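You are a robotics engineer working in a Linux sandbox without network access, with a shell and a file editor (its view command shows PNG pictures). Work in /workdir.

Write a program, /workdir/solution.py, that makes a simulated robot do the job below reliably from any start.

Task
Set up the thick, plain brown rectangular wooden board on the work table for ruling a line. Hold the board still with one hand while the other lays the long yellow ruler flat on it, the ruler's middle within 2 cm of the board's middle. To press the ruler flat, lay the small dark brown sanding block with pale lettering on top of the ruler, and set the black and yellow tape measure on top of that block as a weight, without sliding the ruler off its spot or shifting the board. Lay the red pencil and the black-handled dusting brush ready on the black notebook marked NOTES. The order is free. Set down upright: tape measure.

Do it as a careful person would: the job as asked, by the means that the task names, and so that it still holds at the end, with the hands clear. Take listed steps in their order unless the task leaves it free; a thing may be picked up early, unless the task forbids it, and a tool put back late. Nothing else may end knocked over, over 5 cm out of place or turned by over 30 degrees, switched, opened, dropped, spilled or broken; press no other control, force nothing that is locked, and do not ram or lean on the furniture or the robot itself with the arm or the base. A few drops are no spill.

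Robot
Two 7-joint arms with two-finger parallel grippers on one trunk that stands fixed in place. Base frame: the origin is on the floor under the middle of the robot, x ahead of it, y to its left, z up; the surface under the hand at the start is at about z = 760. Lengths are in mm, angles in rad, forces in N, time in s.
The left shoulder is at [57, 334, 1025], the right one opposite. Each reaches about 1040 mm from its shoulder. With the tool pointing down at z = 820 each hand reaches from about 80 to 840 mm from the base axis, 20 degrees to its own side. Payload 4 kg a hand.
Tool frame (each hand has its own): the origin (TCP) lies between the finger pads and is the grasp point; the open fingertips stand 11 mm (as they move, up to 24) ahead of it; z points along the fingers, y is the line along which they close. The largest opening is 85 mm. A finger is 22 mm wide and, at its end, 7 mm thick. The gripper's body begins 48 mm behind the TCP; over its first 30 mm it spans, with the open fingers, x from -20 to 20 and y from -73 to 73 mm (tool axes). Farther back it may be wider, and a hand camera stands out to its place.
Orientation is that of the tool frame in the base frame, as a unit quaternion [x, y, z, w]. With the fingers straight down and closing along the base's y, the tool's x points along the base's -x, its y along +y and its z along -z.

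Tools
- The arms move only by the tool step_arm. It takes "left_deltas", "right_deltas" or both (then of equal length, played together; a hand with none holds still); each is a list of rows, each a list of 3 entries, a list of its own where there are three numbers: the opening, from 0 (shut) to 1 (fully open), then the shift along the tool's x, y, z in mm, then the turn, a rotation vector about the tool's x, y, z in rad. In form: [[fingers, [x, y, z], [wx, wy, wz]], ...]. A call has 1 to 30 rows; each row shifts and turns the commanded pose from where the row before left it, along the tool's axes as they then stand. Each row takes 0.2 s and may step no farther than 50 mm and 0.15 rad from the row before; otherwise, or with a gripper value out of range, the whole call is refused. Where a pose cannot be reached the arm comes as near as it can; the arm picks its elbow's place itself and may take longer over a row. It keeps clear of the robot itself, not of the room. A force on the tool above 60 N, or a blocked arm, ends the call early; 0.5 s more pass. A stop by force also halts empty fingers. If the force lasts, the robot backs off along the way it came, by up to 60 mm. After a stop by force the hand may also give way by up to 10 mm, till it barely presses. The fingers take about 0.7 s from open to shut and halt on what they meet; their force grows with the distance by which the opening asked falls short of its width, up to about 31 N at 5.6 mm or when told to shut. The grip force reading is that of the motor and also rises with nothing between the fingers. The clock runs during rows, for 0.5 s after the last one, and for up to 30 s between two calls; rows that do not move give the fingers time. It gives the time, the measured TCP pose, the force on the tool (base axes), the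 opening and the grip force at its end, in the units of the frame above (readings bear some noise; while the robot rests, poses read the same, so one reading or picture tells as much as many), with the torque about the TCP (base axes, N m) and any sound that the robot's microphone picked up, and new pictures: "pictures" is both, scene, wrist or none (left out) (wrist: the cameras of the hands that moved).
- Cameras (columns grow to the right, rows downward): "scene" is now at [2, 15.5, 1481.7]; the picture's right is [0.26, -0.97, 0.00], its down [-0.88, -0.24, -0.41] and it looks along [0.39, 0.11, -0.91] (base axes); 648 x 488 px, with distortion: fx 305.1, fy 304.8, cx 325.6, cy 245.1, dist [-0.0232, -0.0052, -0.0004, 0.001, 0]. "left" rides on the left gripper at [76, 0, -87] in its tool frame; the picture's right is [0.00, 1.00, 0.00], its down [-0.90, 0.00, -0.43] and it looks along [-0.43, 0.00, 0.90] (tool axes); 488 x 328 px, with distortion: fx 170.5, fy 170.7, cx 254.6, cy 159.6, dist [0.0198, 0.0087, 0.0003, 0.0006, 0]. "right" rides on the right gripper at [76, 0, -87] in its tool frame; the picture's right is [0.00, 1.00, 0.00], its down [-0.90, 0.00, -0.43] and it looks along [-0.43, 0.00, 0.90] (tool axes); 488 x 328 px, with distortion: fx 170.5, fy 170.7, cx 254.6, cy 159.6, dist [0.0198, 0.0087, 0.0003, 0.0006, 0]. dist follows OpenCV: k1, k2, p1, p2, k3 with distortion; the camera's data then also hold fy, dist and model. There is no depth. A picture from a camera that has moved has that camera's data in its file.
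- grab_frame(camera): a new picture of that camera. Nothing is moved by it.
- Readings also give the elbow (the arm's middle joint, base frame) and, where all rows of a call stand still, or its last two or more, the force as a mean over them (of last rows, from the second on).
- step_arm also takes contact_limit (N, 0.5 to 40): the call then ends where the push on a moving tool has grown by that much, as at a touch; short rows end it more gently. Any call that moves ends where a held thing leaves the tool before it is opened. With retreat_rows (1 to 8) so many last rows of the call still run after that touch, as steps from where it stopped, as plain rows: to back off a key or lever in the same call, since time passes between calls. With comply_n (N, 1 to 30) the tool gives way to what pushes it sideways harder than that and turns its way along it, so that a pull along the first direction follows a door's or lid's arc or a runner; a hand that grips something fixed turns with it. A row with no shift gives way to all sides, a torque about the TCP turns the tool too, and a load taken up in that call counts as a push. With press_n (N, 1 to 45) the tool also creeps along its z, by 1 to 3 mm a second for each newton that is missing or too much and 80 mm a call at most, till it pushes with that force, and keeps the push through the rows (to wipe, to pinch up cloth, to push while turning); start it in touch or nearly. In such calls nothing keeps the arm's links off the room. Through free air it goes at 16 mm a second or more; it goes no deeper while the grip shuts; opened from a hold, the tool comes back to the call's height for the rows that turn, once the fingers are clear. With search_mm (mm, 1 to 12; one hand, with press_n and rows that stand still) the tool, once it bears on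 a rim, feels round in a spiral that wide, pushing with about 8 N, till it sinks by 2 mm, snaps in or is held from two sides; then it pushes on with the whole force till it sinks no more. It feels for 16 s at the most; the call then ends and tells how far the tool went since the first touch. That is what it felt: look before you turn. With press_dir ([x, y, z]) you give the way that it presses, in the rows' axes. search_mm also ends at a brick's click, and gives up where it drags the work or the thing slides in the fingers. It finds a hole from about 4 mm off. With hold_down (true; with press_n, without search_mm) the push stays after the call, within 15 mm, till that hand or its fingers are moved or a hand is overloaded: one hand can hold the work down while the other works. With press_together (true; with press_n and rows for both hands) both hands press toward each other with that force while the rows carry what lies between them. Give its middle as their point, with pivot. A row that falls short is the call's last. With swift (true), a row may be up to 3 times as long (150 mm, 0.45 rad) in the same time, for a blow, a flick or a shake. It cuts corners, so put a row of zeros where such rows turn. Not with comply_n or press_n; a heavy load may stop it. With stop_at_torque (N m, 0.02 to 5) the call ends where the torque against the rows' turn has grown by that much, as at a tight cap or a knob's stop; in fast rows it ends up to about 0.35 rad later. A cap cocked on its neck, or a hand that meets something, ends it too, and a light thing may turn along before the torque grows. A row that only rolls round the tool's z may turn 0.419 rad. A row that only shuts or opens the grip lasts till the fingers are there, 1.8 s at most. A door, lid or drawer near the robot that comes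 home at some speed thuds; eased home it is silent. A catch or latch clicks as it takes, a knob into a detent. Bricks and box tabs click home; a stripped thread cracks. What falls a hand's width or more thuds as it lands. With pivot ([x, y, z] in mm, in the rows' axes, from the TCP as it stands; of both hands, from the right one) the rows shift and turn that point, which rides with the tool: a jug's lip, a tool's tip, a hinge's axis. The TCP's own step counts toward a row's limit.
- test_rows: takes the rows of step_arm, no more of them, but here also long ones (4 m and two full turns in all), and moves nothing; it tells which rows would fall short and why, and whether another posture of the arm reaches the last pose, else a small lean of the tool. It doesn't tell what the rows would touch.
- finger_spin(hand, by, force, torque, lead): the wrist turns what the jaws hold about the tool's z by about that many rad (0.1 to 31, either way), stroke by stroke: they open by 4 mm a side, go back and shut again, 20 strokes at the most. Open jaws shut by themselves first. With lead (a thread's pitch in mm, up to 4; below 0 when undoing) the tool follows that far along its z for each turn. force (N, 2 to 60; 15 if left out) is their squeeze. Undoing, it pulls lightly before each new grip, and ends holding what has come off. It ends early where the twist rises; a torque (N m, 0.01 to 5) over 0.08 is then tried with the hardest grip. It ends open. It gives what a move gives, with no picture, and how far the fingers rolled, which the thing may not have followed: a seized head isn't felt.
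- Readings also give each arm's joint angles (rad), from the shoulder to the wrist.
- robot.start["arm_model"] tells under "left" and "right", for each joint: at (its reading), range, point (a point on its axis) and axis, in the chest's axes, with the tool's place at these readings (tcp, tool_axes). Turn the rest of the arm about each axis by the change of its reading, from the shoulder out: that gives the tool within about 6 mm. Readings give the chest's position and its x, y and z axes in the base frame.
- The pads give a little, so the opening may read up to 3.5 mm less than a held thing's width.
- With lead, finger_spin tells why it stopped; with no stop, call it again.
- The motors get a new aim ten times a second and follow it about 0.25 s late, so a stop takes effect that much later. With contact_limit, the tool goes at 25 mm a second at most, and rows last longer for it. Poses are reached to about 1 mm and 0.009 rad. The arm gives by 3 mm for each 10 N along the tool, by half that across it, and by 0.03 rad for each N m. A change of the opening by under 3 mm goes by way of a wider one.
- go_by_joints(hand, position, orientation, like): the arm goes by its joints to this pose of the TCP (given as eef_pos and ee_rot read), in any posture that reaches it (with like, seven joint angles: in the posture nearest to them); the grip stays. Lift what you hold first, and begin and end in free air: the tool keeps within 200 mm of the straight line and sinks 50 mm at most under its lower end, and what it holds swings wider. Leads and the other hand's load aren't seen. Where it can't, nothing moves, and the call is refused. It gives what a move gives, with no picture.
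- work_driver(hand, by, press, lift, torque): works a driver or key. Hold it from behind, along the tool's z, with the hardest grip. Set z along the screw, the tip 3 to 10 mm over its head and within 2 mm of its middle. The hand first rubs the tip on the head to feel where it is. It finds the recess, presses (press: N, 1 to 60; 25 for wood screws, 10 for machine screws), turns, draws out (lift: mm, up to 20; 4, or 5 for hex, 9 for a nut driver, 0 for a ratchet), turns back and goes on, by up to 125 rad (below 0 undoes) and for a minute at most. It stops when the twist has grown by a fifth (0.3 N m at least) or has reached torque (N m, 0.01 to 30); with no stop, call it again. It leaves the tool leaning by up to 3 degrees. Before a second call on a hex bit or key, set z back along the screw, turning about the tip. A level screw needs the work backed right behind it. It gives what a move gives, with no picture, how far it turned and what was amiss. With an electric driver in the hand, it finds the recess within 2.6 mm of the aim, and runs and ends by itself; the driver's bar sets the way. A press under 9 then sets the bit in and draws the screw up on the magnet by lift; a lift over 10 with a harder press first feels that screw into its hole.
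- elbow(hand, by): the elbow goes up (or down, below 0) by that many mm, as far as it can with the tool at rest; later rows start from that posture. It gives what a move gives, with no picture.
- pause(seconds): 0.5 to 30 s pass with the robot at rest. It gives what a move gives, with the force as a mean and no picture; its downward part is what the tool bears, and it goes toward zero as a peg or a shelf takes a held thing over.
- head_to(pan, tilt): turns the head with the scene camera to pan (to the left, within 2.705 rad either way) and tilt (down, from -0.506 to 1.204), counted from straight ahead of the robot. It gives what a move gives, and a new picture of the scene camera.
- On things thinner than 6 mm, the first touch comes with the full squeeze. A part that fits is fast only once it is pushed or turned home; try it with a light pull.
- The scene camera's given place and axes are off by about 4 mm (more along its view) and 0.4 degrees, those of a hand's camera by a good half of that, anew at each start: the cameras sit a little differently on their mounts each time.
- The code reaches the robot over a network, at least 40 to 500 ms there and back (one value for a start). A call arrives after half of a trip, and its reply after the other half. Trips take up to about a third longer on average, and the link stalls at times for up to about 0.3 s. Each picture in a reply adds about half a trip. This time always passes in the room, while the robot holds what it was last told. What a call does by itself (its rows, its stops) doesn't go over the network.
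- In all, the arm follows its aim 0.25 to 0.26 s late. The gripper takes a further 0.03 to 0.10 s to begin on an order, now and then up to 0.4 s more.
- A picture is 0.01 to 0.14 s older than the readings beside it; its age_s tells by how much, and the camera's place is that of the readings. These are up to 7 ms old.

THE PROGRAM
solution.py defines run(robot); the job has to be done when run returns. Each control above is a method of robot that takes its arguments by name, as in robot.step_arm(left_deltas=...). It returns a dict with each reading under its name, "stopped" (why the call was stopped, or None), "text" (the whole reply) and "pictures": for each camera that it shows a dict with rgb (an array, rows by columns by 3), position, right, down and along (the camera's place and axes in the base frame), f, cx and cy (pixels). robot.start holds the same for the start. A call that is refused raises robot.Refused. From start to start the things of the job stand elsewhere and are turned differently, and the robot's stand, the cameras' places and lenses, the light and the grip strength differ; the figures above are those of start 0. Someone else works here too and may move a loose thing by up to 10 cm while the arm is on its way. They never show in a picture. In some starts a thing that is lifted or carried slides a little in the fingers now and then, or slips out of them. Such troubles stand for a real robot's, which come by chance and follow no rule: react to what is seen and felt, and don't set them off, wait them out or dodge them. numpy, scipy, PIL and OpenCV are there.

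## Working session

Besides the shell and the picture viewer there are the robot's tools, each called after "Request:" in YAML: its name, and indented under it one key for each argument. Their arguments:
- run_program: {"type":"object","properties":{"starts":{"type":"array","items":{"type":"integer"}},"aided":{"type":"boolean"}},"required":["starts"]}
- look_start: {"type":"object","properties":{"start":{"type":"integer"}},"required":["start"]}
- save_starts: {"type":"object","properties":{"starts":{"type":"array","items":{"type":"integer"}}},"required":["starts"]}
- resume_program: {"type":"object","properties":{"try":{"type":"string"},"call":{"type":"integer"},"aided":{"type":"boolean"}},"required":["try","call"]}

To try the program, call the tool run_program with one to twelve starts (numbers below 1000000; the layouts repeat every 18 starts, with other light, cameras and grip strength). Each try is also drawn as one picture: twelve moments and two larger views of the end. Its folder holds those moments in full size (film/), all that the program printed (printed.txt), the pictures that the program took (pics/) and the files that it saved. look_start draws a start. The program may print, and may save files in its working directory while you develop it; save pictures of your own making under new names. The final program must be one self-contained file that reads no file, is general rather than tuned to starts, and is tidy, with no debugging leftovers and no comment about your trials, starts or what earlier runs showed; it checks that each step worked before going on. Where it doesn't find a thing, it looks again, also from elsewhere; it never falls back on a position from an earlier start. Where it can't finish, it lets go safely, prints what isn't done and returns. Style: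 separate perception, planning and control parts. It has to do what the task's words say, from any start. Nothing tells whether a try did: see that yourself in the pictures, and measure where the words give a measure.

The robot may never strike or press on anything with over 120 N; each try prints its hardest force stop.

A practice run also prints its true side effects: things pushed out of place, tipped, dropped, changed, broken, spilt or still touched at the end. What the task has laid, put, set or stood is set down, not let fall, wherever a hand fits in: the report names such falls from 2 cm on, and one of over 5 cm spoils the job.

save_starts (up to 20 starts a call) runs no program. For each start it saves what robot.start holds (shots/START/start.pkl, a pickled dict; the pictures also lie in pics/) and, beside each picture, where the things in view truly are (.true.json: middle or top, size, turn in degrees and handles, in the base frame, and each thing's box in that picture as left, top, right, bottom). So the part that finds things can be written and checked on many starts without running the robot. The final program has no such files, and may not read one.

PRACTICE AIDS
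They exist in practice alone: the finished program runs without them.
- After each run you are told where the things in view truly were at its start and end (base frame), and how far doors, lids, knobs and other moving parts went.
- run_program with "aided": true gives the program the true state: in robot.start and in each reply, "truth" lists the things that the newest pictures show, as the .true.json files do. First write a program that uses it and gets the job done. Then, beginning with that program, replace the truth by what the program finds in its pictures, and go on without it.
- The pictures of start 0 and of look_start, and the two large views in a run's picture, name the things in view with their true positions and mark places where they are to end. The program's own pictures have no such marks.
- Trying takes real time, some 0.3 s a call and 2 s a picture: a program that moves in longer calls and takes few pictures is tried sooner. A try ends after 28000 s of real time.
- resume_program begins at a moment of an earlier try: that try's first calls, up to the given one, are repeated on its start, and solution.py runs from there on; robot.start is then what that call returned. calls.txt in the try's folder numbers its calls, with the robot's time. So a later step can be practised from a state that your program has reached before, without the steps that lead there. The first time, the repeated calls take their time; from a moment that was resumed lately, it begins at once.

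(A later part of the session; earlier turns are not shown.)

View /tmp/m5.png

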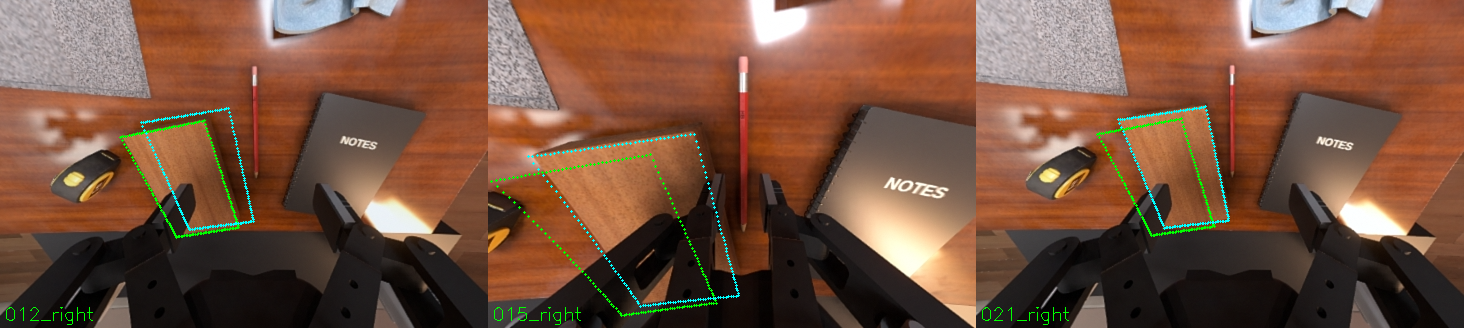

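View /workdir/runs/055_start1060/film.png

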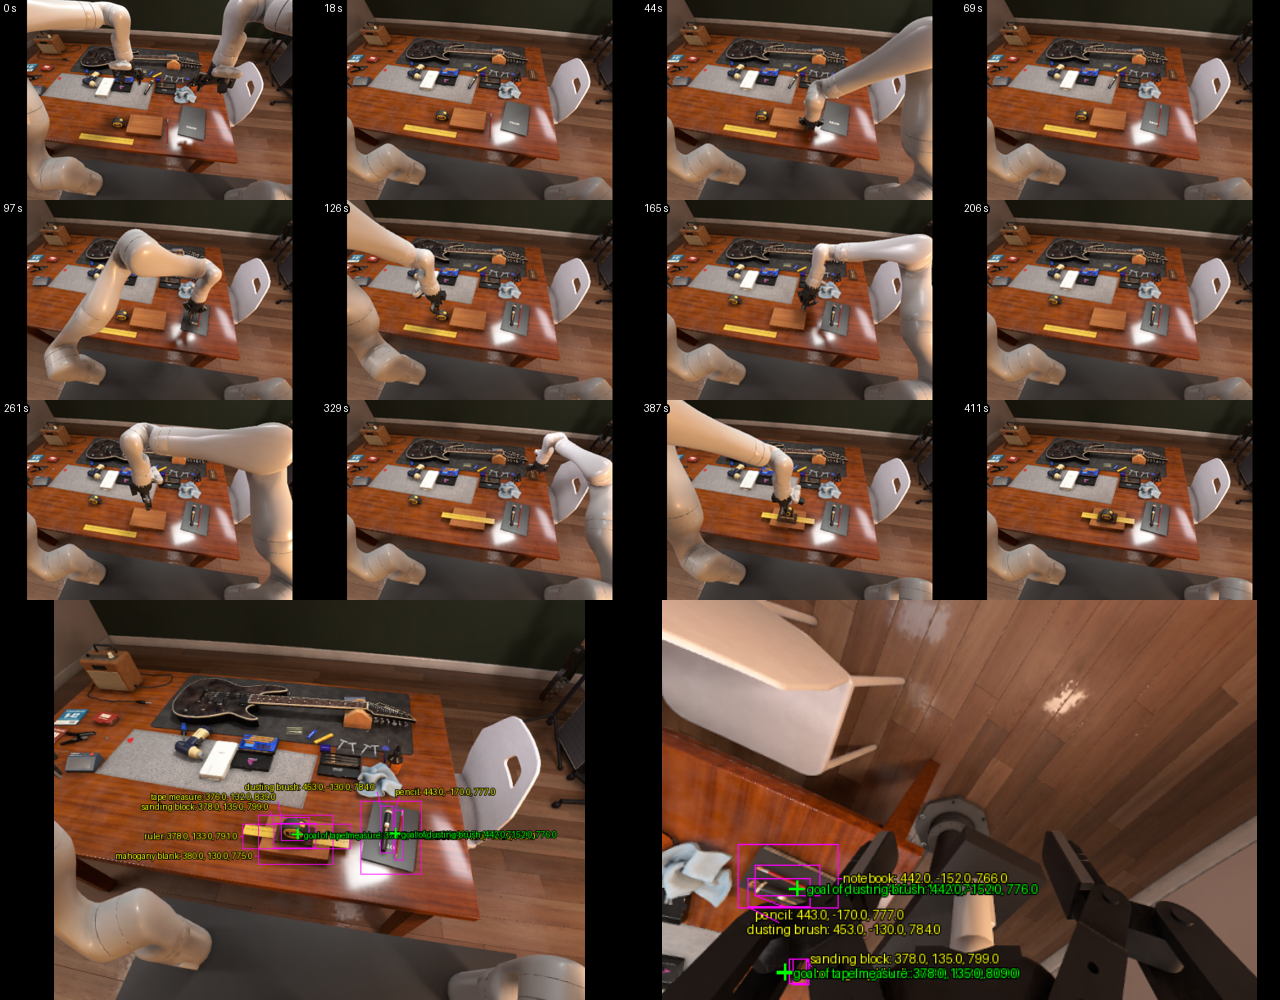

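```bash
cd /workdir && md5sum solution.py final_v28.py && python3 -m py_compile solution.py && echo compiled; grep -nE "open\(|pickle|truth|imwrite|imread|\.json|np\.load|start [0-9]|trial|debug|TODO" solution.py; echo ---; for d in runs/05[345]_start*; do s=$(grep -c "slipped" $d/printed.txt); [ $s -gt 0 ] && echo "$d $(grep slipped $d/printed.txt | sort | uniq -c | tr '\n' ' ')"; done; echo ---; cat runs/05[345]_start*/printed.txt | sort | uniq -c | sort -rn; ls -d runs/05[345]_start* | wc -l; grep -lE "fingers met|did not close" runs/05[345]_start*/printed.txt
```

```text
70087b8520ba3c726714b74b11249547  solution.py
70087b8520ba3c726714b74b11249547  final_v28.py
compiled
---
runs/053_start1043       1 Setback: the ruler slipped out of the fingers. 
runs/053_start1045       1 Setback: the ruler slipped out of the fingers. 
runs/053_start1047       1 Setback: the ruler slipped out of the fingers. 
runs/054_start1048       1 Setback: the ruler slipped out of the fingers. 
runs/054_start1051       2 Setback: the ruler slipped out of the fingers. 
runs/054_start1053       1 Setback: the ruler slipped out of the fingers. 
runs/054_start1055       3 Setback: the sanding block slipped out of the fingers. 
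runs/055_start1058       1 Setback: the ruler slipped out of the fingers. 
runs/055_start1063       1 Setback: the sanding block slipped out of the fingers. 
runs/055_start1066       1 Setback: the ruler slipped out of the fingers. 
---
     30 Done.
      9 Setback: the ruler slipped out of the fingers.
      4 Setback: the sanding block slipped out of the fingers.
      3 Setback: the ruler has moved.
      2 Setback: the fingers met the ruler.
      2 Setback: the fingers did not close on the pencil.
      1 Setback: the sanding block has moved.
      1 Setback: the sanding block does not seem to lie in its place.
      1 Setback: the ruler is not where it was.
      1 Setback: the pencil has moved.
      1 Setback: the fingers met the pencil.
      1 Setback: the fingers did not meet the board.
      1 Setback: the fingers did not close on the ruler.
      1 Setback: the dusting brush has moved.
      1 Setback: the board has moved.
30
runs/053_start1039/printed.txt
runs/053_start1043/printed.txt
runs/054_start1048/printed.txt
runs/054_start1054/printed.txt
runs/055_start1068/printed.txt
```

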